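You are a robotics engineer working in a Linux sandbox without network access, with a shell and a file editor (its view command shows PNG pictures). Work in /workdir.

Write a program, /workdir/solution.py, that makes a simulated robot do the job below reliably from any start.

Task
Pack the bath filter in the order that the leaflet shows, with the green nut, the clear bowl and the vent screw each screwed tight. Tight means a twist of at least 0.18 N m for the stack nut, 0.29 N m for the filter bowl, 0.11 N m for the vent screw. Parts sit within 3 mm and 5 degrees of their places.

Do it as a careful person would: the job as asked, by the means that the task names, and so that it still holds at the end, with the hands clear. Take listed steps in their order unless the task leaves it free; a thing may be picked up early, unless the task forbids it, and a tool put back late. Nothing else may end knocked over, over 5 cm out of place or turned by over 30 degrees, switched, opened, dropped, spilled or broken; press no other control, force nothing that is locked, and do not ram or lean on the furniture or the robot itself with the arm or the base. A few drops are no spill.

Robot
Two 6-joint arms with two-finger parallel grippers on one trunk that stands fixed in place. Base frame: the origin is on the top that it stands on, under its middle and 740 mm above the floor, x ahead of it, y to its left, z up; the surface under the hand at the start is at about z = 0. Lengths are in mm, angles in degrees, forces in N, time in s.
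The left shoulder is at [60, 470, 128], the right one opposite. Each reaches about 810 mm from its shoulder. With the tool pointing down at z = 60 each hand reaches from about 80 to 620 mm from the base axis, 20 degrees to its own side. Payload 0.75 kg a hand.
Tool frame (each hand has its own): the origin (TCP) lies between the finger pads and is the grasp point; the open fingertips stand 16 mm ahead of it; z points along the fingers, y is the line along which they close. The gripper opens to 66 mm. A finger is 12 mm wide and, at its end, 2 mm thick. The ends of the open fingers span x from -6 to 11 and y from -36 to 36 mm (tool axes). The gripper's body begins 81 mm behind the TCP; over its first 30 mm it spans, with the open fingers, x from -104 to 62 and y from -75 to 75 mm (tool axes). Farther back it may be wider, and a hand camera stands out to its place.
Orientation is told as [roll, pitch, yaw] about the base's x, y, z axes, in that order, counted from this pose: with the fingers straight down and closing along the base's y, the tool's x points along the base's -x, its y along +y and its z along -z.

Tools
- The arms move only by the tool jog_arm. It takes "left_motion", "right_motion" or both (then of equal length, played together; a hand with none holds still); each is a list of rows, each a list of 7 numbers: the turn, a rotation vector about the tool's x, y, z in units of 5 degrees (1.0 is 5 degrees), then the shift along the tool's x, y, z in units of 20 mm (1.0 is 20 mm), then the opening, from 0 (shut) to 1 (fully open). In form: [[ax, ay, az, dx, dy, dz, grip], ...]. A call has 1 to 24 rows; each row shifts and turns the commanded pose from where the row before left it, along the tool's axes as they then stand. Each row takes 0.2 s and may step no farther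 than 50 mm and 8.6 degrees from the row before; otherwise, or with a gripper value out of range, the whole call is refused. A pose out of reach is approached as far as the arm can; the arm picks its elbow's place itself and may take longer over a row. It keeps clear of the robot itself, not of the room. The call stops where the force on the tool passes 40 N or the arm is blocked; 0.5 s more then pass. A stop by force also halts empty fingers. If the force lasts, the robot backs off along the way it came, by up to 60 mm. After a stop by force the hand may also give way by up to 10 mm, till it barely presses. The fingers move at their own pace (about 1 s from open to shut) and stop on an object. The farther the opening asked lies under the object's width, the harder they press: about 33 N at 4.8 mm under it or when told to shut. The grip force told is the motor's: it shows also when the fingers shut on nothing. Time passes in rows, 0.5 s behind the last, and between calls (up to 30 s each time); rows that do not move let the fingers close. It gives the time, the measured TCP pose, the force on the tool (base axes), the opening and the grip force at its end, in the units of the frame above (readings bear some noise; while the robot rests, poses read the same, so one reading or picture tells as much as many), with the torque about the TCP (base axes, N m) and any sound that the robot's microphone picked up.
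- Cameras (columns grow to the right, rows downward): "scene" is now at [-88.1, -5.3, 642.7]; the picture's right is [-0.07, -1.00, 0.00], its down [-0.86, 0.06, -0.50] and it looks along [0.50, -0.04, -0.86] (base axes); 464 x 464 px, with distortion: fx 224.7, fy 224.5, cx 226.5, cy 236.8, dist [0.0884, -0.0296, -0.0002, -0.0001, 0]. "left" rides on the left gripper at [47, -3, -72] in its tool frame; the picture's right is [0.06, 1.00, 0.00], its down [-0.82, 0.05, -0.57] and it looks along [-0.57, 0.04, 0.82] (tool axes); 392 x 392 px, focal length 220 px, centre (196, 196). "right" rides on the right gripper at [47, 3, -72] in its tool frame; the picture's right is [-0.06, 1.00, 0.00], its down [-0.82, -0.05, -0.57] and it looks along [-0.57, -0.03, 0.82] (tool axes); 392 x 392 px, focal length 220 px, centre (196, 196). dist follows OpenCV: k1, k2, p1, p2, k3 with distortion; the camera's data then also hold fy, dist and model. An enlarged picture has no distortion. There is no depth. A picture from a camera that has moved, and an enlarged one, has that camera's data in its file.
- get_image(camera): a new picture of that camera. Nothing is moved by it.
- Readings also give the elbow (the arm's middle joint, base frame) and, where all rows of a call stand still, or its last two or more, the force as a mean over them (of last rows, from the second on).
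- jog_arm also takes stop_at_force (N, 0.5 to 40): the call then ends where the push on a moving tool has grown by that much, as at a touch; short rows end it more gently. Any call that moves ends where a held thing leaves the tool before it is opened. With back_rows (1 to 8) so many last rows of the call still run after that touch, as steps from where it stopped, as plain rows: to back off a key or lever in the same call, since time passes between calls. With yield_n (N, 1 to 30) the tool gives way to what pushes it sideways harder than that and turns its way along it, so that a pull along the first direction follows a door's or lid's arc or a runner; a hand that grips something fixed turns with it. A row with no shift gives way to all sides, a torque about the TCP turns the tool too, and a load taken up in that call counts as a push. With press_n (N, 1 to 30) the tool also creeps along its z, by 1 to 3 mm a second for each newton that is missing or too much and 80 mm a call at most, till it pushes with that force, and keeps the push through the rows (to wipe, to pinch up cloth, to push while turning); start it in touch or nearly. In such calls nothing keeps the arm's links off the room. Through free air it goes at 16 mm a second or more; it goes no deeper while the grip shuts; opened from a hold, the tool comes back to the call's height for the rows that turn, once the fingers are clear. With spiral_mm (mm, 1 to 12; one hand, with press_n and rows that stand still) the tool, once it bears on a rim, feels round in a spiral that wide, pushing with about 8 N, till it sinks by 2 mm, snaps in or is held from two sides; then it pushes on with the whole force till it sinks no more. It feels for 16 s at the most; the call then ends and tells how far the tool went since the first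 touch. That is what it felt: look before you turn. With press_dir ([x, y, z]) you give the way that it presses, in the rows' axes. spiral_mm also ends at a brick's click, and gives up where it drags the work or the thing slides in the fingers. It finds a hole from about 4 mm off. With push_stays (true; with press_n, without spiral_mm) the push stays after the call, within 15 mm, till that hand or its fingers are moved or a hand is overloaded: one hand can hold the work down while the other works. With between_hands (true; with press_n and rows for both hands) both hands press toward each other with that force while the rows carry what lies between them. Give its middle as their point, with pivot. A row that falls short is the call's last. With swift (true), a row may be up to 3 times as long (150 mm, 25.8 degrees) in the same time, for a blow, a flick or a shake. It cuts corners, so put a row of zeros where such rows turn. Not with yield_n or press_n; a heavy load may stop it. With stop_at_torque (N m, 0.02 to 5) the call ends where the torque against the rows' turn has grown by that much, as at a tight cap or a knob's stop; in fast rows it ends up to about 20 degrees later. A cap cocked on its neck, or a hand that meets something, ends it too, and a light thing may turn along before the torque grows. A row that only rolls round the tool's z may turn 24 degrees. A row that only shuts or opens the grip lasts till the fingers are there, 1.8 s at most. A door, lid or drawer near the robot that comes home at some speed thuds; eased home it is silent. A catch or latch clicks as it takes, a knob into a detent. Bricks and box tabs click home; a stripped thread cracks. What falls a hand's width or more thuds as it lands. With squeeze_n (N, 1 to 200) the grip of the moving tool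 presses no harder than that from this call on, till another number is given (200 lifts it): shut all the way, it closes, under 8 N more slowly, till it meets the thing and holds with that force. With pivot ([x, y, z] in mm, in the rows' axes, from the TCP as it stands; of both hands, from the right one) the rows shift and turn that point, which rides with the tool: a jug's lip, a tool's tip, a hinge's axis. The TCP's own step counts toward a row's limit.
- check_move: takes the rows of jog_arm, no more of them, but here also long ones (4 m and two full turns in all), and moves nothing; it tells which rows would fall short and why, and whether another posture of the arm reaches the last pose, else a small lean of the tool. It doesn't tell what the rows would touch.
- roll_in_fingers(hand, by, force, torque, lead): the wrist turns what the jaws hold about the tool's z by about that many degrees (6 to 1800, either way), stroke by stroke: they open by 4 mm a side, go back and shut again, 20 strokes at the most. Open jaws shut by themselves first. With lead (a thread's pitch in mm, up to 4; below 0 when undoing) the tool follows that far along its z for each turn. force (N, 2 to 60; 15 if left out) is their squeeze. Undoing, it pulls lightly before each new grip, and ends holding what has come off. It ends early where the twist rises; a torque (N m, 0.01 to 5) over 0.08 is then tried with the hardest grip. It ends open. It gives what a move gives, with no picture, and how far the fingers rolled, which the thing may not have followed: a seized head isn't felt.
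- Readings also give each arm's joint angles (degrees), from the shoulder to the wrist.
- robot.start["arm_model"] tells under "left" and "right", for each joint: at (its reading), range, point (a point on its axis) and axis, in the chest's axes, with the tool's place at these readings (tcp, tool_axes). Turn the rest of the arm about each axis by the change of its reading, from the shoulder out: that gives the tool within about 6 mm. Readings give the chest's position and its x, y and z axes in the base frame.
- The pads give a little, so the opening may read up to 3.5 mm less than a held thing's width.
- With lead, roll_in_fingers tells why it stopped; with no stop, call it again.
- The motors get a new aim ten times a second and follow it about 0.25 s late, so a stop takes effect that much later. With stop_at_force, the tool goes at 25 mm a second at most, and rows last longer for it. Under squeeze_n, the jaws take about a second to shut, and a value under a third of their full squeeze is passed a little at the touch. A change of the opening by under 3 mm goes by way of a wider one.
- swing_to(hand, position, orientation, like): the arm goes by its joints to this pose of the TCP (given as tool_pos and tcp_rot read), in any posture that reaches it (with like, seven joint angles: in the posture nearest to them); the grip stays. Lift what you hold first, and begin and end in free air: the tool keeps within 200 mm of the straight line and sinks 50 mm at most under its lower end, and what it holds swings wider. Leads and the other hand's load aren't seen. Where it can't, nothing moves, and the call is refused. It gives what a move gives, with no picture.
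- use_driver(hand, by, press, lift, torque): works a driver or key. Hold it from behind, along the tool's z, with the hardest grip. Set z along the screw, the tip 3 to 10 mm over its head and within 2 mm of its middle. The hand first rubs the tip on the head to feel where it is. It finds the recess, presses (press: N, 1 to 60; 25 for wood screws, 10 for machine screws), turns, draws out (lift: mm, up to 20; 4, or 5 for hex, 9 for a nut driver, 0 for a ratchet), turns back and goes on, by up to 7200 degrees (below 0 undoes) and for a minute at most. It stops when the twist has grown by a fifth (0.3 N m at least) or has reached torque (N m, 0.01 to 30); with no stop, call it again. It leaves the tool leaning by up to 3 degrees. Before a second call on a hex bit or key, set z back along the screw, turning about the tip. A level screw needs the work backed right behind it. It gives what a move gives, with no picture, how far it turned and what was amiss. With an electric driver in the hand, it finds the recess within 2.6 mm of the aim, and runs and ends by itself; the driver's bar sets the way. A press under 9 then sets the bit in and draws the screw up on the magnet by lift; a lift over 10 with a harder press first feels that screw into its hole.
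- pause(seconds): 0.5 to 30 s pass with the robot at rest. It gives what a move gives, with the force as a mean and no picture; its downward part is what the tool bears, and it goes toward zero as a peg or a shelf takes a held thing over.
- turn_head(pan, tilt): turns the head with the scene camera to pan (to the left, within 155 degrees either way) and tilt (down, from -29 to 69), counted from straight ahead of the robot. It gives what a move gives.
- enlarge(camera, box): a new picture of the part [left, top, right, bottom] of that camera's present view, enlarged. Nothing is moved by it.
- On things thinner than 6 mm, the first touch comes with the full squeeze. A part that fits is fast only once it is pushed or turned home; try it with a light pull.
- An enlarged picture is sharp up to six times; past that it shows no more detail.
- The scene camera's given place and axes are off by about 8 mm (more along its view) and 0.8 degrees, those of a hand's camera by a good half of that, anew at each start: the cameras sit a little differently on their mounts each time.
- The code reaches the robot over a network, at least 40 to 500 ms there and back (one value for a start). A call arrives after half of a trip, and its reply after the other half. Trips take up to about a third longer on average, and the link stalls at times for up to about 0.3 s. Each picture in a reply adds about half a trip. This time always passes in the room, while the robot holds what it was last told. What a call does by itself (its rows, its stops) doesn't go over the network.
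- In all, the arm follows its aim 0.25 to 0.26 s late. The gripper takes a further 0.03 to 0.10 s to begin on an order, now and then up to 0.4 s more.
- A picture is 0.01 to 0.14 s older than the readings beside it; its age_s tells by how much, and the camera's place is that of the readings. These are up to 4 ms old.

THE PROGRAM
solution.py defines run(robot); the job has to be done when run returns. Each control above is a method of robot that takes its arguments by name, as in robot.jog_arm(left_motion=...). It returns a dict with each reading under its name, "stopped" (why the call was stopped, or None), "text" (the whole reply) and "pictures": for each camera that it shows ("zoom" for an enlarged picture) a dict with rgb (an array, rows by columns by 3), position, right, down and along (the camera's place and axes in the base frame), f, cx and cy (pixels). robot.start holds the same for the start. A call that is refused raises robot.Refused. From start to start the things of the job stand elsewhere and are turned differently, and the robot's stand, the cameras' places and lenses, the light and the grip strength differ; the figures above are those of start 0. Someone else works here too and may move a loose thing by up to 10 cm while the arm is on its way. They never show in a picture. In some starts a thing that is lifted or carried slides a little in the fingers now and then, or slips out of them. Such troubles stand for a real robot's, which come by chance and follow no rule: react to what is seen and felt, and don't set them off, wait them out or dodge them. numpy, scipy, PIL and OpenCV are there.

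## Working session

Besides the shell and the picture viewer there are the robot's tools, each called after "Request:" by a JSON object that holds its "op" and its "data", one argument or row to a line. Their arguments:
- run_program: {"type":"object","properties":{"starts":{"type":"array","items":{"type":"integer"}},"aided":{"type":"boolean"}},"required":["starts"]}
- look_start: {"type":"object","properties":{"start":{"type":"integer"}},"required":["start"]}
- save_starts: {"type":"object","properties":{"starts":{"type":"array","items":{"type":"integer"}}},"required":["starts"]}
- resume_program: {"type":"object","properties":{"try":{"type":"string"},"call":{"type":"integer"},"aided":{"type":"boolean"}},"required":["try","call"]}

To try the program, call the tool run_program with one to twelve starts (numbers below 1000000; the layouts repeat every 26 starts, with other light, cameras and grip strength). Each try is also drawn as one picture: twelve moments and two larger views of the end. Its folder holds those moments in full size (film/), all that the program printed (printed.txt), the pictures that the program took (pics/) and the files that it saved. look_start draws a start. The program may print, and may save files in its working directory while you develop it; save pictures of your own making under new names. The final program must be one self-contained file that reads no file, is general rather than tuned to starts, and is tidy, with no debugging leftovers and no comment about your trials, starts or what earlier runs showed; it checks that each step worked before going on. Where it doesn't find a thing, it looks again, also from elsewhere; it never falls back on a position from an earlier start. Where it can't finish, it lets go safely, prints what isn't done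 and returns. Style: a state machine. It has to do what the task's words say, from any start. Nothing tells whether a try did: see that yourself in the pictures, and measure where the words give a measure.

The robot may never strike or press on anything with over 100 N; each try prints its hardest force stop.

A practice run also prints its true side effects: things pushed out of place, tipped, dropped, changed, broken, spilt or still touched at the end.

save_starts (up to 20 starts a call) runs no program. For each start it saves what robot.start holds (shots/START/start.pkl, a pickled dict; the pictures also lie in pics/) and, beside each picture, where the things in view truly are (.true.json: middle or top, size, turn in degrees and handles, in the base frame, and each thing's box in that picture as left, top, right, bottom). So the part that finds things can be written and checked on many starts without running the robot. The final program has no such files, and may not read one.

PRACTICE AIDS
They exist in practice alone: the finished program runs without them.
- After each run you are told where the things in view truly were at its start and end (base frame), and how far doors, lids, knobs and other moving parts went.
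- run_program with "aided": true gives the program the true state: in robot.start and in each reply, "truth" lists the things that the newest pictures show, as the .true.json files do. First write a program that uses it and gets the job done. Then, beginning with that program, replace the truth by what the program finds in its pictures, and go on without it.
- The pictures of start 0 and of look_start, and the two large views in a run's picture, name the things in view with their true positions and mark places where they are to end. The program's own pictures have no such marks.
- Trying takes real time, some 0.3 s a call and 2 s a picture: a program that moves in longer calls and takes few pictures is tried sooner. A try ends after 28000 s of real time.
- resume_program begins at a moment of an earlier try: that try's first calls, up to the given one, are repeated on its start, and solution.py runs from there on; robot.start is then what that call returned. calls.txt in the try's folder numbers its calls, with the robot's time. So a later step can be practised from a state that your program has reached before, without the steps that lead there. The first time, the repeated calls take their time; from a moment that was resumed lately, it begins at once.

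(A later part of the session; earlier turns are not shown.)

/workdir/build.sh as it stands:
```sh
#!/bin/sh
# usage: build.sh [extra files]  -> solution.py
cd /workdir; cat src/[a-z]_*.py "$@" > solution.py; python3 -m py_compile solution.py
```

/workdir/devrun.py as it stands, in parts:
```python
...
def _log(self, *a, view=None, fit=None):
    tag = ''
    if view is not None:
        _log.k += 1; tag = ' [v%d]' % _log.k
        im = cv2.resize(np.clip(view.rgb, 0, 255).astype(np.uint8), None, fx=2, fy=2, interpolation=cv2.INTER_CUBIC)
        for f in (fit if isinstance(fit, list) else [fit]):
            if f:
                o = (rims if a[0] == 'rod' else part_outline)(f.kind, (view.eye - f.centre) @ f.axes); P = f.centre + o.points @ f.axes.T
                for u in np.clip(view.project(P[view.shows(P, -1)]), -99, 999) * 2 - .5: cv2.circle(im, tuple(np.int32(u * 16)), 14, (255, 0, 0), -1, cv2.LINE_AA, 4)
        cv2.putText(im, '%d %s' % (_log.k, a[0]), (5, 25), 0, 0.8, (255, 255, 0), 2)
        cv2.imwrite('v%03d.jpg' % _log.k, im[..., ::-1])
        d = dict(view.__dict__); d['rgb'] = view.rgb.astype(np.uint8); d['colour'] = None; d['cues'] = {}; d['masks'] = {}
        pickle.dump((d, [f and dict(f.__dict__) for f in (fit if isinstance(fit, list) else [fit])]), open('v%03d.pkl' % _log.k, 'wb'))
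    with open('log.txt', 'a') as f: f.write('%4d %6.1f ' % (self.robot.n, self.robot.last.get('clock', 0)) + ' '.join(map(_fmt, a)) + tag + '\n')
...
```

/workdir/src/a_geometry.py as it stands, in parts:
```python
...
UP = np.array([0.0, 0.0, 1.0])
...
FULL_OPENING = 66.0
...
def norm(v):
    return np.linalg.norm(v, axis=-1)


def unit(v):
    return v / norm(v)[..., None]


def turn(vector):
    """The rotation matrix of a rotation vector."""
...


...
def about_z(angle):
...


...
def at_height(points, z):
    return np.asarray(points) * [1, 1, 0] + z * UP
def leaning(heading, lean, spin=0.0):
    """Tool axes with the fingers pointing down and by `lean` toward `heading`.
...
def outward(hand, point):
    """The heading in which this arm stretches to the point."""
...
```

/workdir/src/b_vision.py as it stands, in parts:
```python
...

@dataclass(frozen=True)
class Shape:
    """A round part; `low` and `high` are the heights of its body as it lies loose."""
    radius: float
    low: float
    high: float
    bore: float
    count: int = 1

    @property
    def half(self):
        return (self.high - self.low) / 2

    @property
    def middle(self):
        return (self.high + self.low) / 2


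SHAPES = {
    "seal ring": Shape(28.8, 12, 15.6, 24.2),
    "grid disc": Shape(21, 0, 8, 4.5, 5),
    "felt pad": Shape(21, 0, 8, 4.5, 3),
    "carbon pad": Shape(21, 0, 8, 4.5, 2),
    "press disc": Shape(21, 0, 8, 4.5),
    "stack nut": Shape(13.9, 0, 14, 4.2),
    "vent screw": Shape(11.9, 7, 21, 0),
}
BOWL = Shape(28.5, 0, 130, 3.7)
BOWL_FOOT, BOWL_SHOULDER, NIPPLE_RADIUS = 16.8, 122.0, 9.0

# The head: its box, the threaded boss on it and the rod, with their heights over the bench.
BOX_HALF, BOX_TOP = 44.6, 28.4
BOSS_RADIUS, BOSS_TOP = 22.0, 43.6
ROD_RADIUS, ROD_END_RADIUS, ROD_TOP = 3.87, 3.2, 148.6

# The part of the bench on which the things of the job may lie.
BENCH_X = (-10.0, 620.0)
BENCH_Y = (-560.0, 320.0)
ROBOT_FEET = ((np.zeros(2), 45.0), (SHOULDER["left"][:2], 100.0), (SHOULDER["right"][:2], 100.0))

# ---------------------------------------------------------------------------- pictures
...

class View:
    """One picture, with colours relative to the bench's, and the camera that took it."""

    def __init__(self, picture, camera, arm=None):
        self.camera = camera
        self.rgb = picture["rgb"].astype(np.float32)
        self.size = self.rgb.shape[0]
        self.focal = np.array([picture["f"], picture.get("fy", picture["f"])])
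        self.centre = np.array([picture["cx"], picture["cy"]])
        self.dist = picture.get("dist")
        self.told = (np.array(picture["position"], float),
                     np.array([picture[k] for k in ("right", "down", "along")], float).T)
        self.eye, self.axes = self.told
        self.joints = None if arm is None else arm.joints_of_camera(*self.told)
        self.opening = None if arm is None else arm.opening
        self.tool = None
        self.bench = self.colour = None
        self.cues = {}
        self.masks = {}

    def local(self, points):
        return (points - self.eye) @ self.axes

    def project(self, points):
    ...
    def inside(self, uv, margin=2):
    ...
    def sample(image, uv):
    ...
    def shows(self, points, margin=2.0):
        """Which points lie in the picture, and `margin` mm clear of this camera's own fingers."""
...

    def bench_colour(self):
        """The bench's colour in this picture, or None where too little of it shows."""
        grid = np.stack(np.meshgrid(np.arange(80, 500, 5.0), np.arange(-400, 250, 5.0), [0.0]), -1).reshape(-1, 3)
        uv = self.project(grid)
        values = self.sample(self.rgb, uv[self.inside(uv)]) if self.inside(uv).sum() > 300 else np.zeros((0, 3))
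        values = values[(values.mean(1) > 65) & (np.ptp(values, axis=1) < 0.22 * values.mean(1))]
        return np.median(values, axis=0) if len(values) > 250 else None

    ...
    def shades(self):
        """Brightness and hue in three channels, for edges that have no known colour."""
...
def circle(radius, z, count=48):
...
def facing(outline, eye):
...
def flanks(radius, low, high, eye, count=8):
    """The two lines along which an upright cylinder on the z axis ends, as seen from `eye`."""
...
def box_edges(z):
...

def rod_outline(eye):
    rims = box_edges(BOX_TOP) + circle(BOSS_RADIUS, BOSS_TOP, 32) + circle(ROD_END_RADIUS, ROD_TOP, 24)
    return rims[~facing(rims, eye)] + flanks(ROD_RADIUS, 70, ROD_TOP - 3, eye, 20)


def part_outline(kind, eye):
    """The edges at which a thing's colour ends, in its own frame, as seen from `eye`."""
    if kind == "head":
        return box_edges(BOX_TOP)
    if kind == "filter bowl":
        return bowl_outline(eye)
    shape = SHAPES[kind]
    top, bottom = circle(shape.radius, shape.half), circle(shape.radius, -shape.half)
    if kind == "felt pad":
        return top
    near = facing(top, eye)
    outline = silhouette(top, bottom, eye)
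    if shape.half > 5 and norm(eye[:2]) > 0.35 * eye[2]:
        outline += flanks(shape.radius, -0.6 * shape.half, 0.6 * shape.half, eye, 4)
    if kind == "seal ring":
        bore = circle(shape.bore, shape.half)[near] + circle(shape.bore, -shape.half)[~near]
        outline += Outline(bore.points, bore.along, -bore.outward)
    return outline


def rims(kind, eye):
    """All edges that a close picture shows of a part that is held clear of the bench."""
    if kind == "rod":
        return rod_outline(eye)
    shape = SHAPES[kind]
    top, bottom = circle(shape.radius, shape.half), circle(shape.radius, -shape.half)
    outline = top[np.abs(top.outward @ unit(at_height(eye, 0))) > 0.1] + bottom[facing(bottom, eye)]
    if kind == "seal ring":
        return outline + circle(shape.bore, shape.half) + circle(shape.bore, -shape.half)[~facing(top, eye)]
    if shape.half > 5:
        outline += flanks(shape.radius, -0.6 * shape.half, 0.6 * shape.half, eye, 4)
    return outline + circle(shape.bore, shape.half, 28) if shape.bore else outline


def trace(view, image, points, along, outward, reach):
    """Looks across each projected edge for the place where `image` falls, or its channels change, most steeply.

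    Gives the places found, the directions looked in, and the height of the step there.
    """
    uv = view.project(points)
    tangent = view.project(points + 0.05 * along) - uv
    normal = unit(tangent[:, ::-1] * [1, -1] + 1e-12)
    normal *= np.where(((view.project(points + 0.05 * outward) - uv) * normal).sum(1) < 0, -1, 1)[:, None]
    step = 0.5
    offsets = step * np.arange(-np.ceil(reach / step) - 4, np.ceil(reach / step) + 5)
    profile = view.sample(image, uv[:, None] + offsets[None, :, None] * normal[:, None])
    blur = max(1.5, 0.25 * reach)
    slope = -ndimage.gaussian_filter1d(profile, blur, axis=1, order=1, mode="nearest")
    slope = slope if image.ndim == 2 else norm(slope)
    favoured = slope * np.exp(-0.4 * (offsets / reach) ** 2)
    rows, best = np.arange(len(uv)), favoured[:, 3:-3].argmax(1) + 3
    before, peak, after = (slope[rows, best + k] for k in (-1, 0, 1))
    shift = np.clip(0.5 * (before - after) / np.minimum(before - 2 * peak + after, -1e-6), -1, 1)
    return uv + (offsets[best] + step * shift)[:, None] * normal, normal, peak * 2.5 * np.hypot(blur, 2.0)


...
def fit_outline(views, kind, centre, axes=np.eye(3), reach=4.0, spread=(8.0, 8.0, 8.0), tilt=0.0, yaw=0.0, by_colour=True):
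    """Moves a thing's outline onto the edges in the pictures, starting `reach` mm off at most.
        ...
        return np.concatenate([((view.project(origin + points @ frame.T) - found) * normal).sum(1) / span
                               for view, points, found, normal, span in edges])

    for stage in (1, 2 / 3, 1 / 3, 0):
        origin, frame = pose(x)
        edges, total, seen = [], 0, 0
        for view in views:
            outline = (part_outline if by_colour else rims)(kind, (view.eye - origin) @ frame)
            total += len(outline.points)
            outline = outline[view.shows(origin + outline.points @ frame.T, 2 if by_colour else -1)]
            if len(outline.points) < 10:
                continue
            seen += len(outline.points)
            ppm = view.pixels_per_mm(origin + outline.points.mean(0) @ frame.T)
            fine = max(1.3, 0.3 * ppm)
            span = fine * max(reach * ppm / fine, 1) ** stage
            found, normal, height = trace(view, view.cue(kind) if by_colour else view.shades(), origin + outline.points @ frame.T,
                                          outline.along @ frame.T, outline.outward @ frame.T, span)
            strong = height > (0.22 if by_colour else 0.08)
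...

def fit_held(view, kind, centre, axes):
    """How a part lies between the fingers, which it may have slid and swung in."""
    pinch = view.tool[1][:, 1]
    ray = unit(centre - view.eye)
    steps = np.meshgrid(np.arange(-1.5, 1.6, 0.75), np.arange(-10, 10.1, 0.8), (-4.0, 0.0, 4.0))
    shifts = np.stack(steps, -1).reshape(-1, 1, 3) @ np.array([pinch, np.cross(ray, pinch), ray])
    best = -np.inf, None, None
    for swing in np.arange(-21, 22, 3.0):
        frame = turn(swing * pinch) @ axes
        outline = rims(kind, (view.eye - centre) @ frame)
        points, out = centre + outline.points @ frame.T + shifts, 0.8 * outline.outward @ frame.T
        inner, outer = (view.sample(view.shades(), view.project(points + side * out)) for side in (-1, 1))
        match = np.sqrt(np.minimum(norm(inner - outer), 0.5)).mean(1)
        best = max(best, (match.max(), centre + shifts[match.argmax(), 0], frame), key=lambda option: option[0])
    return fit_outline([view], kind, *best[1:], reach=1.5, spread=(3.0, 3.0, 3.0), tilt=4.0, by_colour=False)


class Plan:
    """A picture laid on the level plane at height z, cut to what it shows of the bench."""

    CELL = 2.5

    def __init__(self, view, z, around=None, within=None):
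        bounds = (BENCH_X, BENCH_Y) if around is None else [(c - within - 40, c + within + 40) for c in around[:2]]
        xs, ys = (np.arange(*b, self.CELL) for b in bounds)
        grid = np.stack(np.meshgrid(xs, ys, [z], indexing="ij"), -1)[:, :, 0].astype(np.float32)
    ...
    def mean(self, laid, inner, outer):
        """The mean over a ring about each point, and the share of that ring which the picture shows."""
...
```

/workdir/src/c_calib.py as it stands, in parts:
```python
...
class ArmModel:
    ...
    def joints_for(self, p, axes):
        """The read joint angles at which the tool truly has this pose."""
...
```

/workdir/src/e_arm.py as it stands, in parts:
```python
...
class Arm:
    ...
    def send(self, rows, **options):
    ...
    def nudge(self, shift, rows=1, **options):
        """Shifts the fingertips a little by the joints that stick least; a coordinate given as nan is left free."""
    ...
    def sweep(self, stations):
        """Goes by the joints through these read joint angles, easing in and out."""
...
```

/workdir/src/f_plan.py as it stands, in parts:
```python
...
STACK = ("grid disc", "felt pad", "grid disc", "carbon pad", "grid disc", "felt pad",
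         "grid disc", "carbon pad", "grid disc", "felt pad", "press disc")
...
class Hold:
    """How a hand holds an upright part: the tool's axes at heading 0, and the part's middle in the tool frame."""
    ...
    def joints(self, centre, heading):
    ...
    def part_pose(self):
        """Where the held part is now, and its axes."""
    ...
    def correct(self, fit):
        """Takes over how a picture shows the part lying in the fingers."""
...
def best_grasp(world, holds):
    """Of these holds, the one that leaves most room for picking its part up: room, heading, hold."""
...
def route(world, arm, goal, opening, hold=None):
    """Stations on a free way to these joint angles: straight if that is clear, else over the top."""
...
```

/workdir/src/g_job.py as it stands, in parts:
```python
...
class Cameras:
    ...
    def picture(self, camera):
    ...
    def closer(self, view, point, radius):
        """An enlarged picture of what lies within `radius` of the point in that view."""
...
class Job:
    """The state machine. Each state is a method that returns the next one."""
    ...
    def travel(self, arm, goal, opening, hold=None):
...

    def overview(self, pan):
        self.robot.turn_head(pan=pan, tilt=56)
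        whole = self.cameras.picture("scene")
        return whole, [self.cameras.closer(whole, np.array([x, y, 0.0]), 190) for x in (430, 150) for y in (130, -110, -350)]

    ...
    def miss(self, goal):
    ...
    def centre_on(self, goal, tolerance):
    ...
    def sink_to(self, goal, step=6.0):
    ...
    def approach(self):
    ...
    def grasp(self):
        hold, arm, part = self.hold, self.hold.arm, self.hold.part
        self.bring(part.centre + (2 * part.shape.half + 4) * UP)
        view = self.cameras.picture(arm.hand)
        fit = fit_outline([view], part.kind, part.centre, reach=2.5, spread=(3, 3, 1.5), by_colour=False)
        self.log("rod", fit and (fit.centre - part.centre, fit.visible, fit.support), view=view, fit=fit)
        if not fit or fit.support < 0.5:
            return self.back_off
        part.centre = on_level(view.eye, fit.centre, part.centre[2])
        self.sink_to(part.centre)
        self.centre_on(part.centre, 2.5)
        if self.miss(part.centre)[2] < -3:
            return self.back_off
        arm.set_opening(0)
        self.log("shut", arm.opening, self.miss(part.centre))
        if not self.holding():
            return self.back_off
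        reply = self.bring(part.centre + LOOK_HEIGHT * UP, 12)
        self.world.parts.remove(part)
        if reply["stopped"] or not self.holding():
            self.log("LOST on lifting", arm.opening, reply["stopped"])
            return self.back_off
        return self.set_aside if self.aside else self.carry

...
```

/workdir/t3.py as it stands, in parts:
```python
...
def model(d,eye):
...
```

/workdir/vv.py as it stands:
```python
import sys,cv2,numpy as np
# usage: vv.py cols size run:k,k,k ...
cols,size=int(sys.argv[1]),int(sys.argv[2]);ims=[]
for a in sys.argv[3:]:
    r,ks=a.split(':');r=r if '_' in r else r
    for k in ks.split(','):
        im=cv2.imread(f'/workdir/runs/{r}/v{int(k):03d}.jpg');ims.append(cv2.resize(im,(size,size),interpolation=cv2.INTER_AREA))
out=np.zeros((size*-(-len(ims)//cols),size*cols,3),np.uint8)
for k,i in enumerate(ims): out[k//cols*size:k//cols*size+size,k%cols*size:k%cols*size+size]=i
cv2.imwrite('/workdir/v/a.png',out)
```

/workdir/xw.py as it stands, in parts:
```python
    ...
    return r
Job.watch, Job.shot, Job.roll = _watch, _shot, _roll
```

View /workdir/v/a.png

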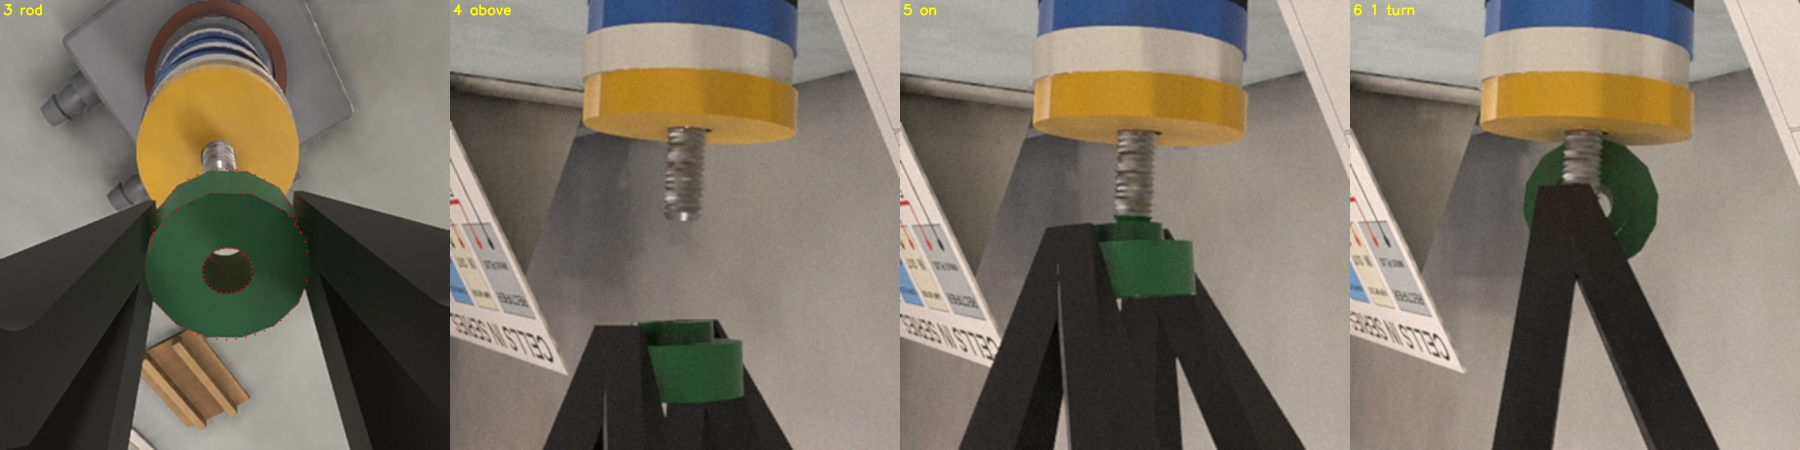

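```bash
cd /workdir && cp -r src src_v1 && python - <<'E'
def sub(f,a,b,c=1):
    s=open(f).read(); assert a in s,(f,a); open(f,'w').write(s.replace(a,b,c))
s=open('src/a_geometry.py').read()
a=s.index('@dataclass(frozen=True)');b=s.index('# The head: its box')
s=s[:a]+'''@dataclass(frozen=True)
class Shape:
    """A round part. `low` and `high` are the heights of its body as it lies loose, on a stem if it has one."""
    radius: float
    low: float
    high: float
    bore: float
    count: int = 1
    stem: float = 0.0

    @property
    def half(self):
        return (self.high - self.low) / 2

    @property
    def middle(self):
        return (self.high + self.low) / 2

    @property
    def sole(self):
        """How far its lowest point lies under its middle."""
        return self.middle if self.stem else self.half


SHAPES = {
    "seal ring": Shape(28.8, 12, 15.6, 24.2),
    "grid disc": Shape(21, 0, 8, 4.5, 5),
    "felt pad": Shape(21, 0, 8, 4.5, 3),
    "carbon pad": Shape(21, 0, 8, 4.5, 2),
    "press disc": Shape(21, 0, 8, 4.5),
    "stack nut": Shape(13.7, 4, 14, 4.2, stem=7.5),
    "vent screw": Shape(11.9, 7, 21, 0, stem=4.0),
}
BOWL = Shape(28.5, 0, 130, 3.7)
BOWL_FOOT, BOWL_SHOULDER, TUBE_RADIUS, NIPPLE_RADIUS = 16.8, 122.0, 27.7, 9.0


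def sections(kind):
    """A part as a pile of cylinders: radius, and lower and upper end counted from its middle."""
    if kind == "filter bowl":
        ends = np.array([0, BOWL_FOOT, BOWL_SHOULDER, BOWL.high]) - BOWL.middle
        return list(zip((BOWL.radius, TUBE_RADIUS, NIPPLE_RADIUS), ends, ends[1:]))
    shape = SHAPES[kind]
    return [(shape.stem, -shape.sole, -shape.half)] * (shape.stem > 0) + [(shape.radius, -shape.half, shape.half)]


'''+s[b:]
open('src/a_geometry.py','w').write(s)

s=open('src/b_vision.py').read()
s=s.replace('''        self.masks = {}

    def local''','''        self.masks = {}
        self.screens = []

    def local''',1)
s=s.replace('''    def bench_colour(self):''','''    def unscreened(self, points):
        """Which points lie in the picture with none of its screens before them."""
        return self.inside(self.project(points)) & ~hidden(points, self.eye, self.screens)

    def bench_colour(self):''',1)
s=s.replace('''class View:''','''def solid(cylinders, centre=np.zeros(3), axes=np.eye(3), margin=1.0):
    """A screen: a test of which points lie in this pile of cylinders."""
    def contains(points):
        local = (points - centre) @ axes
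        r, z = norm(local[..., :2]), local[..., 2]
        return np.any([(r < radius + margin) & (z > low - margin) & (z < high + margin) for radius, low, high in cylinders], axis=0)
    return contains


def fingers(p, axes, opening, margin=1.0):
    """A screen: a test of which points lie in the fingers of a hand."""
    def contains(points):
        x, y, z = np.moveaxis((points - p) @ axes, -1, 0)
        low, high, thick = (np.interp(z, (-55, -20, 16.5), bound) for bound in ((-28, -10, -4), (33, 16, 9), (26, 21, 2)))
        beyond = np.abs(y) - opening / 2
        return (z < 16.5 + margin) & (x > low - margin) & (x < high + margin) & (beyond > -margin) & (beyond < thick + margin)
    return contains


def hidden(points, eye, screens):
    steps = np.r_[0.5:20:1.2, 20:130:3.0]
    sightlines = points[:, None] + steps[:, None] * unit(eye - points)[:, None]
    return np.any([np.zeros(len(points), bool)] + [screen(sightlines).any(1) for screen in screens], axis=0)


class View:''',1)
a=s.index('def rod_outline');b=s.index('def part_outline')
s=s[:a]+'''def rod_outline(eye):
    edges = box_edges(BOX_TOP) + circle(BOSS_RADIUS, BOSS_TOP, 32) + circle(ROD_END_RADIUS, ROD_TOP, 16)
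    return edges[~facing(edges, eye)] + flanks(ROD_RADIUS, 50, 130, eye, 16) + flanks(ROD_RADIUS, 132, ROD_TOP - 2, eye, 12)


'''+s[b:]
a=s.index('def rims');b=s.index('def trace')
s=s[:a]+'''def rims(kind, eye):
    """All edges that a close picture shows of a thing, in its own frame."""
    if kind == "rod":
        return rod_outline(eye)
    shape = SHAPES.get(kind, BOWL)
    pile = sections(kind)
    outline = circle(shape.bore, shape.half, 20 if shape.bore < 10 else 48)[:None if shape.bore else 0]
    if kind == "seal ring":
        under = circle(shape.bore, -shape.half)
        outline += under[~facing(under, eye)]
    for radius, low, high in pile:
        ends = circle(radius, low, int(16 + 1.5 * radius)) + circle(radius, high, int(16 + 1.5 * radius))
        outline += ends[np.abs(ends.outward @ unit(at_height(eye, 0))) > 0.2]
        if norm(eye[:2]) > max(0.35 * abs(eye[2]), 2 * radius) and high - low > 3.7:
            outline += flanks(radius, low + 1, high - 1, eye, int(np.clip(high - low, 5, 16)))
    opaque = pile[::2] if kind == "filter bowl" else pile * (kind != "seal ring")
    return outline[~hidden(outline.points, eye, [solid(opaque, margin=-0.3)] * bool(opaque))]


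'''+s[b:]
s=s.replace('''            total += len(outline.points)
            outline = outline[view.shows(origin + outline.points @ frame.T, 2 if by_colour else -1)]
''','''            total += len(outline.points)
            outline = outline[(view.shows if by_colour else view.unscreened)(origin + outline.points @ frame.T)]
''',1)
a=s.index('def fit_held');b=s.index('class Plan')
s=s[:a]+'''def rim_match(view, kind, centre, axes, shifts):
    """How strong the edges are under a thing's rims, at each of these shifts."""
    outline = rims(kind, (view.eye - centre) @ axes)
    outline = outline[view.unscreened(centre + outline.points @ axes.T)]
    if len(outline.points) < 10:
        return np.zeros(len(shifts))
    points = centre + outline.points @ axes.T
    across = 0.7 * unit(np.cross(outline.along @ axes.T, points - view.eye) + 1e-9)
    one, other = (view.sample(view.shades(), view.project(points + side * across + shifts[:, None])) for side in (-1, 1))
    return np.sqrt(np.minimum(norm(one - other), 0.5)).mean(1)


def shift_grid(*spans):
    """All sums of multiples of the given directions; a span is a direction, its reach and its step."""
    steps = np.meshgrid(*[np.arange(-reach, reach + step / 2, step) for _, reach, step in spans])
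    return np.stack(steps, -1).reshape(-1, len(spans)) @ np.array([direction for direction, _, _ in spans])


def fit_held(views, kind, centre, axes):
    """How a part lies between the fingers, which it may have slid and swung in. The holding hand's view comes first."""
    own = views[0]
    pinch, ray = own.tool[1][:, 1], unit(centre - own.eye)
    shifts = shift_grid((pinch, 1.5, 0.75), (np.cross(ray, pinch), 9.6, 0.8), (ray, 4, 4))
    options = []
    for swing in np.arange(-21, 22, 3.0):
        frame = turn(swing * pinch) @ axes
        match = rim_match(own, kind, centre, frame, shifts)
        options.append((match.max(), centre + shifts[match.argmax()], frame))
    _, centre, axes = max(options, key=lambda option: option[0])
    shifts = shift_grid((ray, 6, 0.5), (UP, 1, 0.5))
    centre = centre + shifts[sum(rim_match(view, kind, centre, axes, shifts) for view in views).argmax()]
    return fit_outline(views, kind, centre, axes, reach=1.5, spread=(3.0, 3.0, 3.0), tilt=4.0, by_colour=False)


def register(view, head):
    """Shifts a view's camera so that the rod shows where it is known to be."""
    ray = unit(head.centre + ROD_TOP * UP - view.eye)
    across = unit(np.cross(ray, UP))
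    shifts = shift_grid((across, 3.5, 0.5), (np.cross(ray, across), 2, 0.5))
    start = head.centre + shifts[rim_match(view, "rod", head.centre, head.axes, shifts).argmax()]
    rod = fit_outline([view], "rod", start, head.axes, 1.0, (1.0, 1.0, 1.0), by_colour=False)
    if rod and rod.support > 0.5:
        shift = rod.centre - head.centre
        view.eye = view.eye - shift + (shift @ ray) * ray
    return rod


'''+s[b:]
open('src/b_vision.py','w').write(s)

s=open('src/g_job.py').read()
s=s.replace('''        fit = fit_outline([view], part.kind, part.centre, reach=2.5, spread=(3, 3, 1.5), by_colour=False)''','''        view.screens = [fingers(*view.tool, view.opening)]
        fit = fit_outline([view], part.kind, part.centre, reach=2.5, spread=(3, 3, 1.5), by_colour=False)''')
s=s.replace('''    def overview(''','''    def other(self, arm):
        return next(other for other in self.arms.values() if other is not arm)

    def watch(self, arm, height=200.0):
        """Brings this hand's camera to look at the rod's end from the side."""
        axis = self.world.head.centre
        heading = outward(arm.hand, axis)
        axes = leaning(heading, 40)
        eye = at_height(axis - 250 * about_z(heading)[:, 0], height)
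        arm.grip = 1.0
        arm.sweep(route(self.world, arm, arm.model.joints_for(eye - axes @ arm.model.mount[0], axes), FULL_OPENING))

    def measure(self, coarse=False):
        """Finds the held part from both hands' cameras, in the frame of the rod."""
        hold, arm, head = self.hold, self.hold.arm, self.world.head
        views = []
        for hand in (arm.hand, self.other(arm).hand):
            view = self.cameras.picture(hand)
            centre, axes = hold.part_pose()
            zoom = self.cameras.closer(view, centre - 14 * UP, 45)
            screens = [fingers(*arm.pose, arm.opening), solid([(21, 0, self.stack_top)], head.centre)]
            zoom.screens = screens + [solid(sections(hold.part.kind), centre, axes, 3.0)]
            rod = register(zoom, head)
            zoom.screens = screens
            self.log("rod", rod and ((rod.centre - head.centre) @ about_z(self.heading), rod.visible, rod.support), view=zoom)
            views.append(zoom)
        fit = fit_held(views, hold.part.kind, centre, axes)
        for view in views:
            self.log("rod", view=view, fit=fit)
        self.log("held", arm.opening, fit and ((fit.centre - centre) @ about_z(self.heading), fit.tilt, fit.visible, fit.support))
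        return fit

    @property
    def stack_top(self):
        return BOSS_TOP + 8 * min(max(self.step - 1, 0), len(STACK))

    def overview(''')
open('src/g_job.py','w').write(s)
s=open('devrun.py').read()
s=s.replace("view.project(P[view.shows(P, -1)])","view.project(P[view.unscreened(P)])").replace("d['masks'] = {}","d['masks'] = {}; d['screens'] = []")
open('devrun.py','w').write(s)
E
cat > x3.py <<'E'
RESUME='/workdir/runs/021_start3/s0350_choose.pkl'; STATE='exp'
def exp(self):
    arm = self.arms['right']; part = [p for p in self.world.parts if p.kind == 'stack nut'][0]
    part.centre[2] = 9
    hold = Hold(arm, part, leaning(0, 5), np.array([0, 0, 16.5 - 6.5]), 40)
    room, self.heading, self.hold = best_grasp(self.world, [hold]); self.aside = False
    self.approach(); self.grasp()
    self.heading = outward('right', self.world.head.centre)
    tip = self.world.head.centre + (ROD_TOP + 9) * UP
    self.travel(arm, hold.joints(tip + 16 * UP, self.heading), arm.opening, hold)
    self.watch(self.arms['left'])
    hold.correct(self.measure())
    self.sink_to(tip + 4 * UP); self.centre_on(tip, 0.5)
    hold.correct(self.measure())
    self.centre_on(tip, 0.4)
    arm.nudge(self.miss(tip - 5 * UP), rows=5, learn=0)
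    self.log('entered', self.miss(tip), arm.q)
    self.measure()
    r = arm.send([[0, 0, 4, 0, 0, 0, 0]] * 7, press_n=4); arm.command = None
    self.log('turned', self.miss(tip), arm.q, arm.moment)
    self.shot('140')
    self.roll(arm, by=360, force=15, torque=0.2, lead=2)
    self.shot('1 turn')
    self.roll(arm, by=720, force=15, torque=0.2, lead=2)
    self.shot('3 turns')
Job.exp = exp
E
./build.sh devrun.py xw.py x3.py
```

```text
Traceback (most recent call last):
  File "<stdin>", line 4, in <module>
ValueError: substring not found
```

Request:
{"op": "resume_program", "data": {
  "try": "021_start3",
  "call": 350
}}

```text
start 3: the program ran to its end; ended at 531 s after 11 calls; force stops 0; side effects: filter nut is still touched; picture: runs/023_start3/film.png
truly, at the start (base frame, mm): seal ring middle [425.0, 150.0, 14.0], turned -90.0 degrees; grid disc middle [309.0, 132.0, 4.0], turned -33.0 degrees; felt pad middle [366.0, -343.0, 4.0], turned -133.0 degrees; grid disc middle [175.0, 55.0, 4.0], turned -161.0 degrees; carbon pad middle [350.0, -226.0, 4.0], turned 9.0 degrees; grid disc middle [273.0, 225.0, 4.0], turned -17.0 degrees; felt pad middle [231.0, -121.0, 4.0], turned -81.0 degrees; grid disc middle [352.0, -107.0, 4.0], turned 28.0 degrees; carbon pad middle [387.0, 48.0, 4.0], turned -54.0 degrees; grid disc middle [399.0, 255.0, 4.0], turned 171.0 degrees; felt pad middle [65.0, -207.0, 4.0], turned 105.0 degrees; press disc middle [155.0, -99.0, 4.0], turned 123.0 degrees; stack nut middle [424.0, -39.0, 7.0], turned -90.0 degrees; filter bowl middle [246.0, -200.0, 65.0], turned -96.0 degrees; vent screw middle [94.0, 94.0, 11.0], turned -25.0 degrees; trial strip middle [283.0, 345.0, 14.0], turned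 -89.0 degrees
truly, at the end (base frame, mm): seal ring middle [314.0, 1.0, 32.0], turned -72.0 degrees; grid disc middle [316.0, 0.0, 64.0], turned -40.0 degrees; felt pad middle [315.0, 0.0, 119.0], turned -114.0 degrees; grid disc middle [315.0, 1.0, 48.0], turned -148.0 degrees; carbon pad middle [315.0, 1.0, 72.0], turned -9.0 degrees; grid disc middle [315.0, 0.0, 111.0], turned -47.0 degrees; felt pad middle [315.0, 0.0, 56.0], turned -69.0 degrees; grid disc middle [316.0, 0.0, 95.0], turned 29.0 degrees; carbon pad middle [315.0, 0.0, 103.0], turned 16.0 degrees; grid disc middle [316.0, 0.0, 80.0], turned 141.0 degrees; felt pad middle [315.0, 1.0, 87.0], turned 58.0 degrees; press disc middle [315.0, 0.0, 127.0], turned 109.0 degrees; stack nut middle [317.0, 1.0, 172.0], turned -97.0 degrees; filter bowl middle [246.0, -200.0, 65.0], turned -96.0 degrees; vent screw middle [94.0, 94.0, 11.0], turned -25.0 degrees; filter leaflet middle [582.0, 0.0, 133.0], turned -89.0 degrees
Traceback (most recent call last):
  File "solution.py", line 1581, in run
    try: state = state()
                 ~~~~~^^
  File "solution.py", line 1618, in exp
    hold.correct(self.measure())
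                 ^^^^^^^^^^^^
AttributeError: 'Job' object has no attribute 'measure'

ended at step 12
```

```bash
cd /workdir && cut -c1-300 runs/023_start3/log.txt; python vv.py 4 450 023_start3:5,6,9,10,14,15,16,17
```

```text
 350  512.9 == exp 12
 352    0.0 look ([-0.42  2.13 -5.81], 1.00, 0.82) () [v1]
 354    0.0 rod ([ 0.67  0.52 -2.18], 1.00, 0.66) [v2]
 355  518.6   sink [ 0.27  0.55 -1.6 ]
 356  519.5   sink [ 0.34  0.36 -1.59]
 357  520.4   centre [ 0.36  0.36 -1.7 ]
 358  521.5 shut 24.80 [-0.21  0.66 -1.59]
 360  526.1 watch [-60.64  -7.95 128.94  -4.18   7.97   4.63]
 361  530.6 Traceback (most recent call last):
  File "solution.py", line 1581, in run
    try: state = state()
                 ~~~~~^^
  File "solution.py", line 1618, in exp
    hold.correct(self.measure())
                 ^^^^^^^^^^^^
AttributeError: 'Job' object has no attribute 'measure'
[ WARN:0@0.007] global loadsave.cpp:275 findDecoder imread_('/workdir/runs/023_start3/v005.jpg'): can't open/read file: check file path/integrity
Traceback (most recent call last):
  File "/workdir/vv.py", line 7, in <module>
    im=cv2.imread(f'/workdir/runs/{r}/v{int(k):03d}.jpg');ims.append(cv2.resize(im,(size,size),interpolation=cv2.INTER_AREA))
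                                                                     ~~~~~~~~~~^^^^^^^^^^^^^^^^^^^^^^^^^^^^^^^^^^^^^^^^^^^^^
cv2.error: OpenCV(4.12.0) /io/opencv/modules/imgproc/src/resize.cpp:4208: error: (-215:Assertion failed) !ssize.empty() in function 'resize'
```

View /workdir/v/a.png

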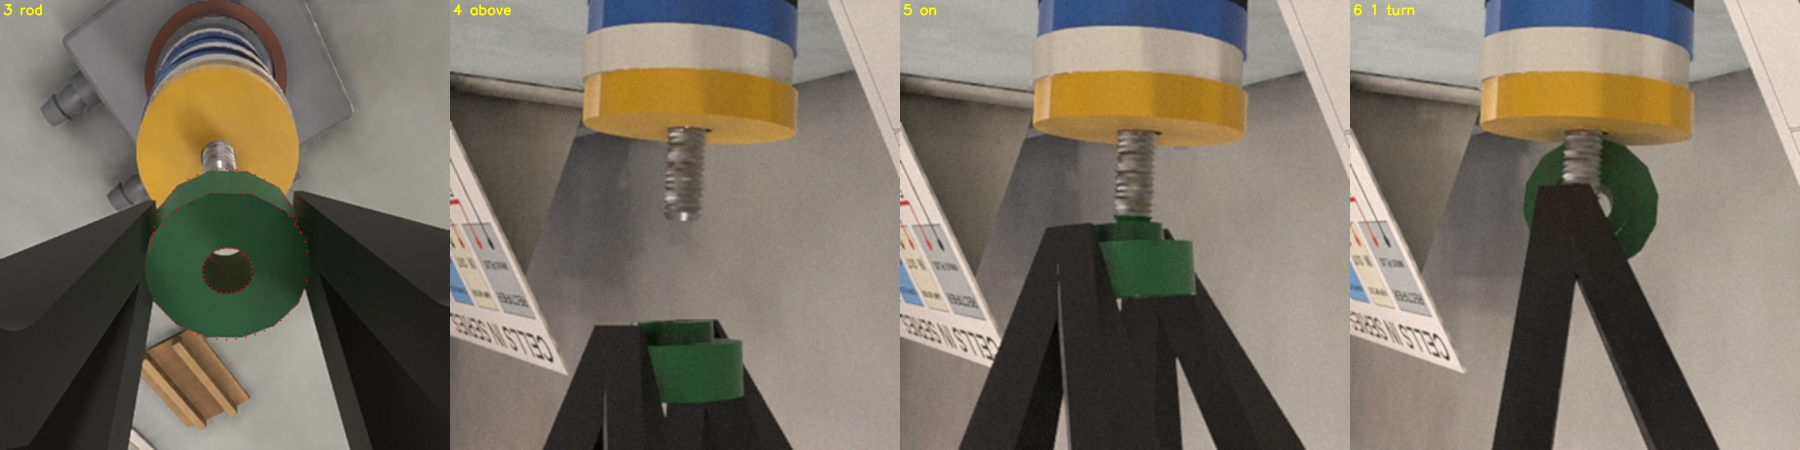

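```bash
cd /workdir && sed -i 's/^Job.watch, Job.shot, Job.roll = _watch, _shot, _roll/Job.shot, Job.roll = _shot, _roll/' xw.py && cat > ed.py <<'E'
def rd(f): return open('/workdir/src/'+f).read()
def wr(f,s): open('/workdir/src/'+f,'w').write(s)
def sub(f,a,b,c=1):
    s=rd(f); assert a in s,(f,a); wr(f,s.replace(a,b,c))
def span(f,a,b,new):
    s=rd(f); i=s.index(a); j=s.index(b,i) if b else len(s); wr(f,s[:i]+new+s[j:])
E
cat > e1.py <<'E'
from ed import *
V='b_vision.py'
span(V,'@dataclass(frozen=True)','# The head: its box','''@dataclass(frozen=True)
class Shape:
    """A round part. `low` and `high` are the heights of its body as it lies loose, on a stem if it has one."""
    radius: float
    low: float
    high: float
    bore: float
    count: int = 1
    stem: float = 0.0

    @property
    def half(self):
        return (self.high - self.low) / 2

    @property
    def middle(self):
        return (self.high + self.low) / 2

    @property
    def sole(self):
        """How far its lowest point lies under its middle."""
        return self.middle if self.stem else self.half


SHAPES = {
    "seal ring": Shape(28.8, 12, 15.6, 24.2),
    "grid disc": Shape(21, 0, 8, 4.5, 5),
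    "felt pad": Shape(21, 0, 8, 4.5, 3),
    "carbon pad": Shape(21, 0, 8, 4.5, 2),
    "press disc": Shape(21, 0, 8, 4.5),
    "stack nut": Shape(13.7, 4, 14, 4.2, stem=7.5),
    "vent screw": Shape(11.9, 7, 21, 0, stem=4.0),
}
BOWL = Shape(28.5, 0, 130, 3.7)
BOWL_FOOT, BOWL_SHOULDER, TUBE_RADIUS, NIPPLE_RADIUS = 16.8, 122.0, 27.7, 9.0


def sections(kind):
    """A part as a pile of cylinders: radius, and lower and upper end counted from its middle."""
    if kind == "filter bowl":
        ends = np.array([0, BOWL_FOOT, BOWL_SHOULDER, BOWL.high]) - BOWL.middle
        return list(zip((BOWL.radius, TUBE_RADIUS, NIPPLE_RADIUS), ends, ends[1:]))
    shape = SHAPES[kind]
    return [(shape.stem, -shape.sole, -shape.half)] * (shape.stem > 0) + [(shape.radius, -shape.half, shape.half)]


''')
sub(V,'''        self.masks = {}

    def local''','''        self.masks = {}
        self.screens = []

    def local''')
sub(V,'''    def bench_colour(self):''','''    def unscreened(self, points):
        """Which points lie in the picture with none of its screens before them."""
        return self.inside(self.project(points)) & ~hidden(points, self.eye, self.screens)

    def bench_colour(self):''')
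sub(V,'class View:','''def solid(cylinders, centre=np.zeros(3), axes=np.eye(3), margin=1.0):
    """A screen: a test of which points lie in this pile of cylinders."""
    def contains(points):
        local = (points - centre) @ axes
        r, z = norm(local[..., :2]), local[..., 2]
        return np.any([(r < radius + margin) & (z > low - margin) & (z < high + margin) for radius, low, high in cylinders], axis=0)
    return contains


def fingers(p, axes, opening, margin=1.0):
    """A screen: a test of which points lie in the fingers of a hand."""
    def contains(points):
        x, y, z = np.moveaxis((points - p) @ axes, -1, 0)
        low, high, thick = (np.interp(z, (-55, -20, 16.5), bound) for bound in ((-28, -10, -4), (33, 16, 9), (26, 21, 2)))
        beyond = np.abs(y) - opening / 2
        return (z < 16.5 + margin) & (x > low - margin) & (x < high + margin) & (beyond > -margin) & (beyond < thick + margin)
    return contains


def hidden(points, eye, screens):
    steps = np.r_[0.5:20:1.2, 20:70:3.0]
    sightlines = points[:, None] + steps[:, None] * unit(eye - points)[:, None]
    return np.any([np.zeros(len(points), bool)] + [screen(sightlines).any(1) for screen in screens], axis=0)


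class View:''')
span(V,'def rod_outline','def part_outline','''def rod_outline(eye):
    edges = box_edges(BOX_TOP) + circle(BOSS_RADIUS, BOSS_TOP, 32) + circle(ROD_END_RADIUS, ROD_TOP, 16)
    return edges[~facing(edges, eye)] + flanks(ROD_RADIUS, 50, 130, eye, 16) + flanks(ROD_RADIUS, 132, ROD_TOP - 2, eye, 12)


''')
span(V,'def rims','def trace','''def rims(kind, eye):
    """All edges that a close picture shows of a thing, in its own frame."""
    if kind == "rod":
        return rod_outline(eye)
    shape = SHAPES.get(kind, BOWL)
    pile = sections(kind)
    outline = circle(shape.bore, shape.half, 20 if shape.bore < 10 else 48)[:None if shape.bore else 0]
    if kind == "seal ring":
        under = circle(shape.bore, -shape.half)
        outline += under[~facing(under, eye)]
    for radius, low, high in pile:
        ends = circle(radius, low, int(16 + 1.5 * radius)) + circle(radius, high, int(16 + 1.5 * radius))
        outline += ends[np.abs(ends.outward @ unit(at_height(eye, 0))) > 0.2]
        if norm(eye[:2]) > max(0.35 * abs(eye[2]), 2 * radius) and high - low > 3.7:
            outline += flanks(radius, low + 1, high - 1, eye, int(np.clip(high - low, 5, 16)))
    if kind == "seal ring":
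        return outline[(outline.points[:, 2] > 0) | facing(outline, eye) | (norm(outline.points[:, :2]) < shape.bore + 1)]
    return outline[~hidden(outline.points, eye, [solid(pile[::2] if kind == "filter bowl" else pile, margin=-0.3)])]


''')
sub(V,'outline = outline[view.shows(origin + outline.points @ frame.T, 2 if by_colour else -1)]','outline = outline[(view.shows if by_colour else view.unscreened)(origin + outline.points @ frame.T)]')
span(V,'def fit_held','class Plan','''def rim_match(view, kind, centre, axes, shifts):
    """How strong the edges are under a thing's rims, at each of these shifts."""
    outline = rims(kind, (view.eye - centre) @ axes)
    outline = outline[view.unscreened(centre + outline.points @ axes.T)]
    if len(outline.points) < 10:
        return np.zeros(len(shifts))
    points = centre + outline.points @ axes.T
    across = 0.7 * unit(np.cross(outline.along @ axes.T, points - view.eye) + 1e-9)
    one, other = (view.sample(view.shades(), view.project(points + side * across + shifts[:, None])) for side in (-1, 1))
    return np.sqrt(np.minimum(norm(one - other), 0.5)).mean(1)


def shift_grid(*spans):
    """All sums of multiples of the given directions; a span is a direction, its reach and its step."""
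    steps = np.meshgrid(*[np.arange(-reach, reach + step / 2, step) for _, reach, step in spans])
    return np.stack(steps, -1).reshape(-1, len(spans)) @ np.array([direction for direction, _, _ in spans])


def fit_held(views, kind, centre, axes):
    """How a part lies between the fingers, which it may have slid and swung in. The holding hand's view comes first."""
    own = views[0]
    pinch, ray = own.tool[1][:, 1], unit(centre - own.eye)
    shifts = shift_grid((pinch, 1.5, 0.75), (np.cross(ray, pinch), 9.6, 0.8), (ray, 4, 4))
    options = []
    for swing in np.arange(-21, 22, 3.0):
        frame = turn(swing * pinch) @ axes
        match = rim_match(own, kind, centre, frame, shifts)
        options.append((match.max(), centre + shifts[match.argmax()], frame))
    _, centre, axes = max(options, key=lambda option: option[0])
    shifts = shift_grid((ray, 6, 0.5), (UP, 1, 0.5))
    centre = centre + shifts[sum(rim_match(view, kind, centre, axes, shifts) for view in views).argmax()]
    return fit_outline(views, kind, centre, axes, reach=1.5, spread=(3.0, 3.0, 3.0), tilt=4.0, by_colour=False)


def register(view, head):
    """Shifts a view's camera so that the rod shows where it is known to be."""
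    ray = unit(head.centre + ROD_TOP * UP - view.eye)
    across = unit(np.cross(ray, UP))
    shifts = shift_grid((across, 3.5, 0.5), (np.cross(ray, across), 2, 0.5))
    start = head.centre + shifts[rim_match(view, "rod", head.centre, head.axes, shifts).argmax()]
    rod = fit_outline([view], "rod", start, head.axes, 1.0, (1.0, 1.0, 1.0), by_colour=False)
    if rod and rod.support > 0.5:
        shift = rod.centre - head.centre
        view.eye = view.eye - shift + (shift @ ray) * ray
    return rod


''')
J='g_job.py'
sub(J,'''        fit = fit_outline([view], part.kind, part.centre, reach=2.5''','''        view.screens = [fingers(*view.tool, view.opening)]
        fit = fit_outline([view], part.kind, part.centre, reach=2.5''')
sub(J,'''    def overview(''','''    def other(self, arm):
        return next(other for other in self.arms.values() if other is not arm)

    def watch(self, arm, height=200.0):
        """Brings this hand's camera to look at the rod's end from the side."""
        axis = self.world.head.centre
        heading = outward(arm.hand, axis)
        axes = leaning(heading, 40)
        eye = at_height(axis - 250 * about_z(heading)[:, 0], height)
        arm.grip = 1.0
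        arm.sweep(route(self.world, arm, arm.model.joints_for(eye - axes @ arm.model.mount[0], axes), FULL_OPENING))

    def measure(self):
        """Finds the held part from both hands' cameras, in the frame of the rod."""
        hold, arm, head = self.hold, self.hold.arm, self.world.head
        views = []
        for hand in (arm.hand, self.other(arm).hand):
            view = self.cameras.picture(hand)
            centre, axes = hold.part_pose()
            zoom = self.cameras.closer(view, centre - 14 * UP, 45)
            screens = [fingers(*arm.pose, arm.opening), solid([(21, 0, self.stack_top)], head.centre)]
            zoom.screens = screens + [solid(sections(hold.part.kind), centre, axes, 3.0)]
            rod = register(zoom, head)
            self.log("rod", rod and ((rod.centre - head.centre) @ about_z(self.heading), rod.visible, rod.support), view=zoom, fit=head)
            zoom.screens = screens
            views.append(zoom)
        fit = fit_held(views, hold.part.kind, centre, axes)
        for view in views:
            self.log("rod", view=view, fit=fit)
        self.log("held", arm.opening, fit and ((fit.centre - centre) @ about_z(self.heading), fit.tilt, fit.visible, fit.support))
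        return fit

    @property
    def stack_top(self):
        return BOSS_TOP + 8 * min(max(self.step - 1, 0), len(STACK))

    def overview(''')
s=open('devrun.py').read()
s=s.replace("view.project(P[view.shows(P, -1)])","view.project(P[view.unscreened(P)])").replace("d['masks'] = {}","d['masks'] = {}; d['screens'] = []")
open('devrun.py','w').write(s)
E
python e1.py && ./build.sh devrun.py xw.py x3.py && echo ok
```

```text
ok
```

Request:
{"op": "resume_program", "data": {
  "try": "021_start3",
  "call": 350
}}

```text
start 3: the program ran to its end; ended at 609 s after 42 calls; force stops 0; side effects: filter nut is still touched; picture: runs/024_start3/film.png
truly, at the start (base frame, mm): seal ring middle [425.0, 150.0, 14.0], turned -90.0 degrees; grid disc middle [309.0, 132.0, 4.0], turned -33.0 degrees; felt pad middle [366.0, -343.0, 4.0], turned -133.0 degrees; grid disc middle [175.0, 55.0, 4.0], turned -161.0 degrees; carbon pad middle [350.0, -226.0, 4.0], turned 9.0 degrees; grid disc middle [273.0, 225.0, 4.0], turned -17.0 degrees; felt pad middle [231.0, -121.0, 4.0], turned -81.0 degrees; grid disc middle [352.0, -107.0, 4.0], turned 28.0 degrees; carbon pad middle [387.0, 48.0, 4.0], turned -54.0 degrees; grid disc middle [399.0, 255.0, 4.0], turned 171.0 degrees; felt pad middle [65.0, -207.0, 4.0], turned 105.0 degrees; press disc middle [155.0, -99.0, 4.0], turned 123.0 degrees; stack nut middle [424.0, -39.0, 7.0], turned -90.0 degrees; filter bowl middle [246.0, -200.0, 65.0], turned -96.0 degrees; vent screw middle [94.0, 94.0, 11.0], turned -25.0 degrees; trial strip middle [283.0, 345.0, 14.0], turned -89.0 degrees
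truly, at the end (base frame, mm): seal ring middle [314.0, 1.0, 32.0], turned -72.0 degrees; grid disc middle [316.0, 0.0, 64.0], turned -40.0 degrees; felt pad middle [315.0, 0.0, 119.0], turned -114.0 degrees; grid disc middle [315.0, 1.0, 48.0], turned -148.0 degrees; carbon pad middle [315.0, 1.0, 72.0], turned -9.0 degrees; grid disc middle [315.0, 0.0, 111.0], turned -47.0 degrees; felt pad middle [315.0, 0.0, 56.0], turned -69.0 degrees; grid disc middle [316.0, 0.0, 95.0], turned 29.0 degrees; carbon pad middle [315.0, 0.0, 103.0], turned 16.0 degrees; grid disc middle [316.0, 0.0, 80.0], turned 141.0 degrees; felt pad middle [315.0, 1.0, 87.0], turned 58.0 degrees; press disc middle [315.0, 0.0, 127.0], turned 109.0 degrees; stack nut middle [315.0, 0.0, 146.0], turned 68.0 degrees; filter bowl middle [246.0, -200.0, 65.0], turned -96.0 degrees; vent screw middle [94.0, 94.0, 11.0], turned -25.0 degrees; trial strip middle [249.0, 342.0, 14.0], turned -93.0 degrees
ended at step 12
```

```bash
cd /workdir && cut -c1-300 runs/024_start3/log.txt; python vv.py 4 450 024_start3:5,6,9,10,14,15,16,17
```

```text
 350  512.9 == exp 12
 352    0.0 look ([-1.19 -0.18  0.63], 1.00, 0.90) () [v1]
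 354    0.0 rod ([ 0.33 -0.65  1.5 ], 1.00, 0.84) [v2]
 355  518.5   sink [-0.86 -0.38 -1.61]
 356  519.3   sink [-0.89 -0.58 -1.61]
 357  520.2   centre [-0.88 -0.58 -1.71]
 358  521.3 shut 24.80 [ 0.24 -0.83 -1.61]
 363    0.0 rod ([-0.66 -0.26  0.68], 0.21, 0.54) [v3]
 365    0.0 rod ([-0.02 -0.51  0.22], 0.30, 0.80) [v4]
 365    0.0 rod [v5]
 365    0.0 rod [v6]
 365    0.0 held 24.80 ([-0.89 -0.15 -0.05], 1.20, 0.57, 0.80)
 366  532.3   sink [-0.88  0.28  0.56]
 366  532.3   centre [-0.88  0.28 -3.44]
 367  533.2   centre [ 0.18  1.16 -4.53]
 368  534.1   centre [ 0.34  0.9  -4.84]
 369  534.9   centre [-1.26  0.4  -7.83]
 372    0.0 rod ([-1.92 -1.29  0.58], 0.18, 0.61) [v7]
 374    0.0 rod ([ 0.09 -0.48 -2.29], 0.26, 0.50) [v8]
 374    0.0 rod [v9]
 374    0.0 rod [v10]
 374    0.0 held 24.80 ([1.03 1.08 0.5 ], 0.72, 0.57, 0.58)
 374    0.0   centre [ -1.65  -1.61 -10.06]
 375  538.0   centre [ -1.62  -0.21 -11.03]
 376  538.8   centre [ -1.25  -0.02 -11.12]
 377  539.7   centre [ -1.29   0.07 -11.22]
 379  542.2 entered [-1.23 -0.72 -1.22] [60.97 35.2  50.25  1.16 90.14  0.57]
 381    0.0 rod ([ 0.2   0.29 -2.31], 0.18, 0.80) [v11]
 383    0.0 rod ([ 0.12 -0.19 -0.  ], 0.18, 0.83) [v12]
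 383    0.0 rod [v13]
 383    0.0 rod [v14]
 383    0.0 held 24.80 ([-1.12 -1.55  0.93], 0.34, 0.52, 0.74)
 384  545.5 turned [-1.66  1.87  8.4 ] [ 61.04  34.92  52.55   1.03  88.68 139.8 ] [-0.38  0.12  0.03]
 386    0.0 140 [v15]
 387 STOP roll_in_fingers the arm has no room for the strokes
 387  581.5 roll {'by': 360, 'force': 15, 'torque': 0.2, 'lead': 2} [ -2.07  -4.14 157.81] [ 61.03  34.61  53.25   1.48  88.75 175.3 ] clock: 581.5 | fingers rolled: 54.0 | strokes: 4 | stopped: the arm has no room for the strokes
 389    0.0 1 turn [v16]
 390 STOP roll_in_fingers the arm has no room for the strokes
 390  608.6 roll {'by': 720, 'force': 15, 'torque': 0.2, 'lead': 2} [ -2.47  -5.13 157.7 ] [ 60.71  34.37  53.7    2.29  88.62 175.06] clock: 608.6 | fingers rolled: 3.0 | strokes: 3 | stopped: the arm has no room for the strokes
 392    0.0 3 turns [v17]
```

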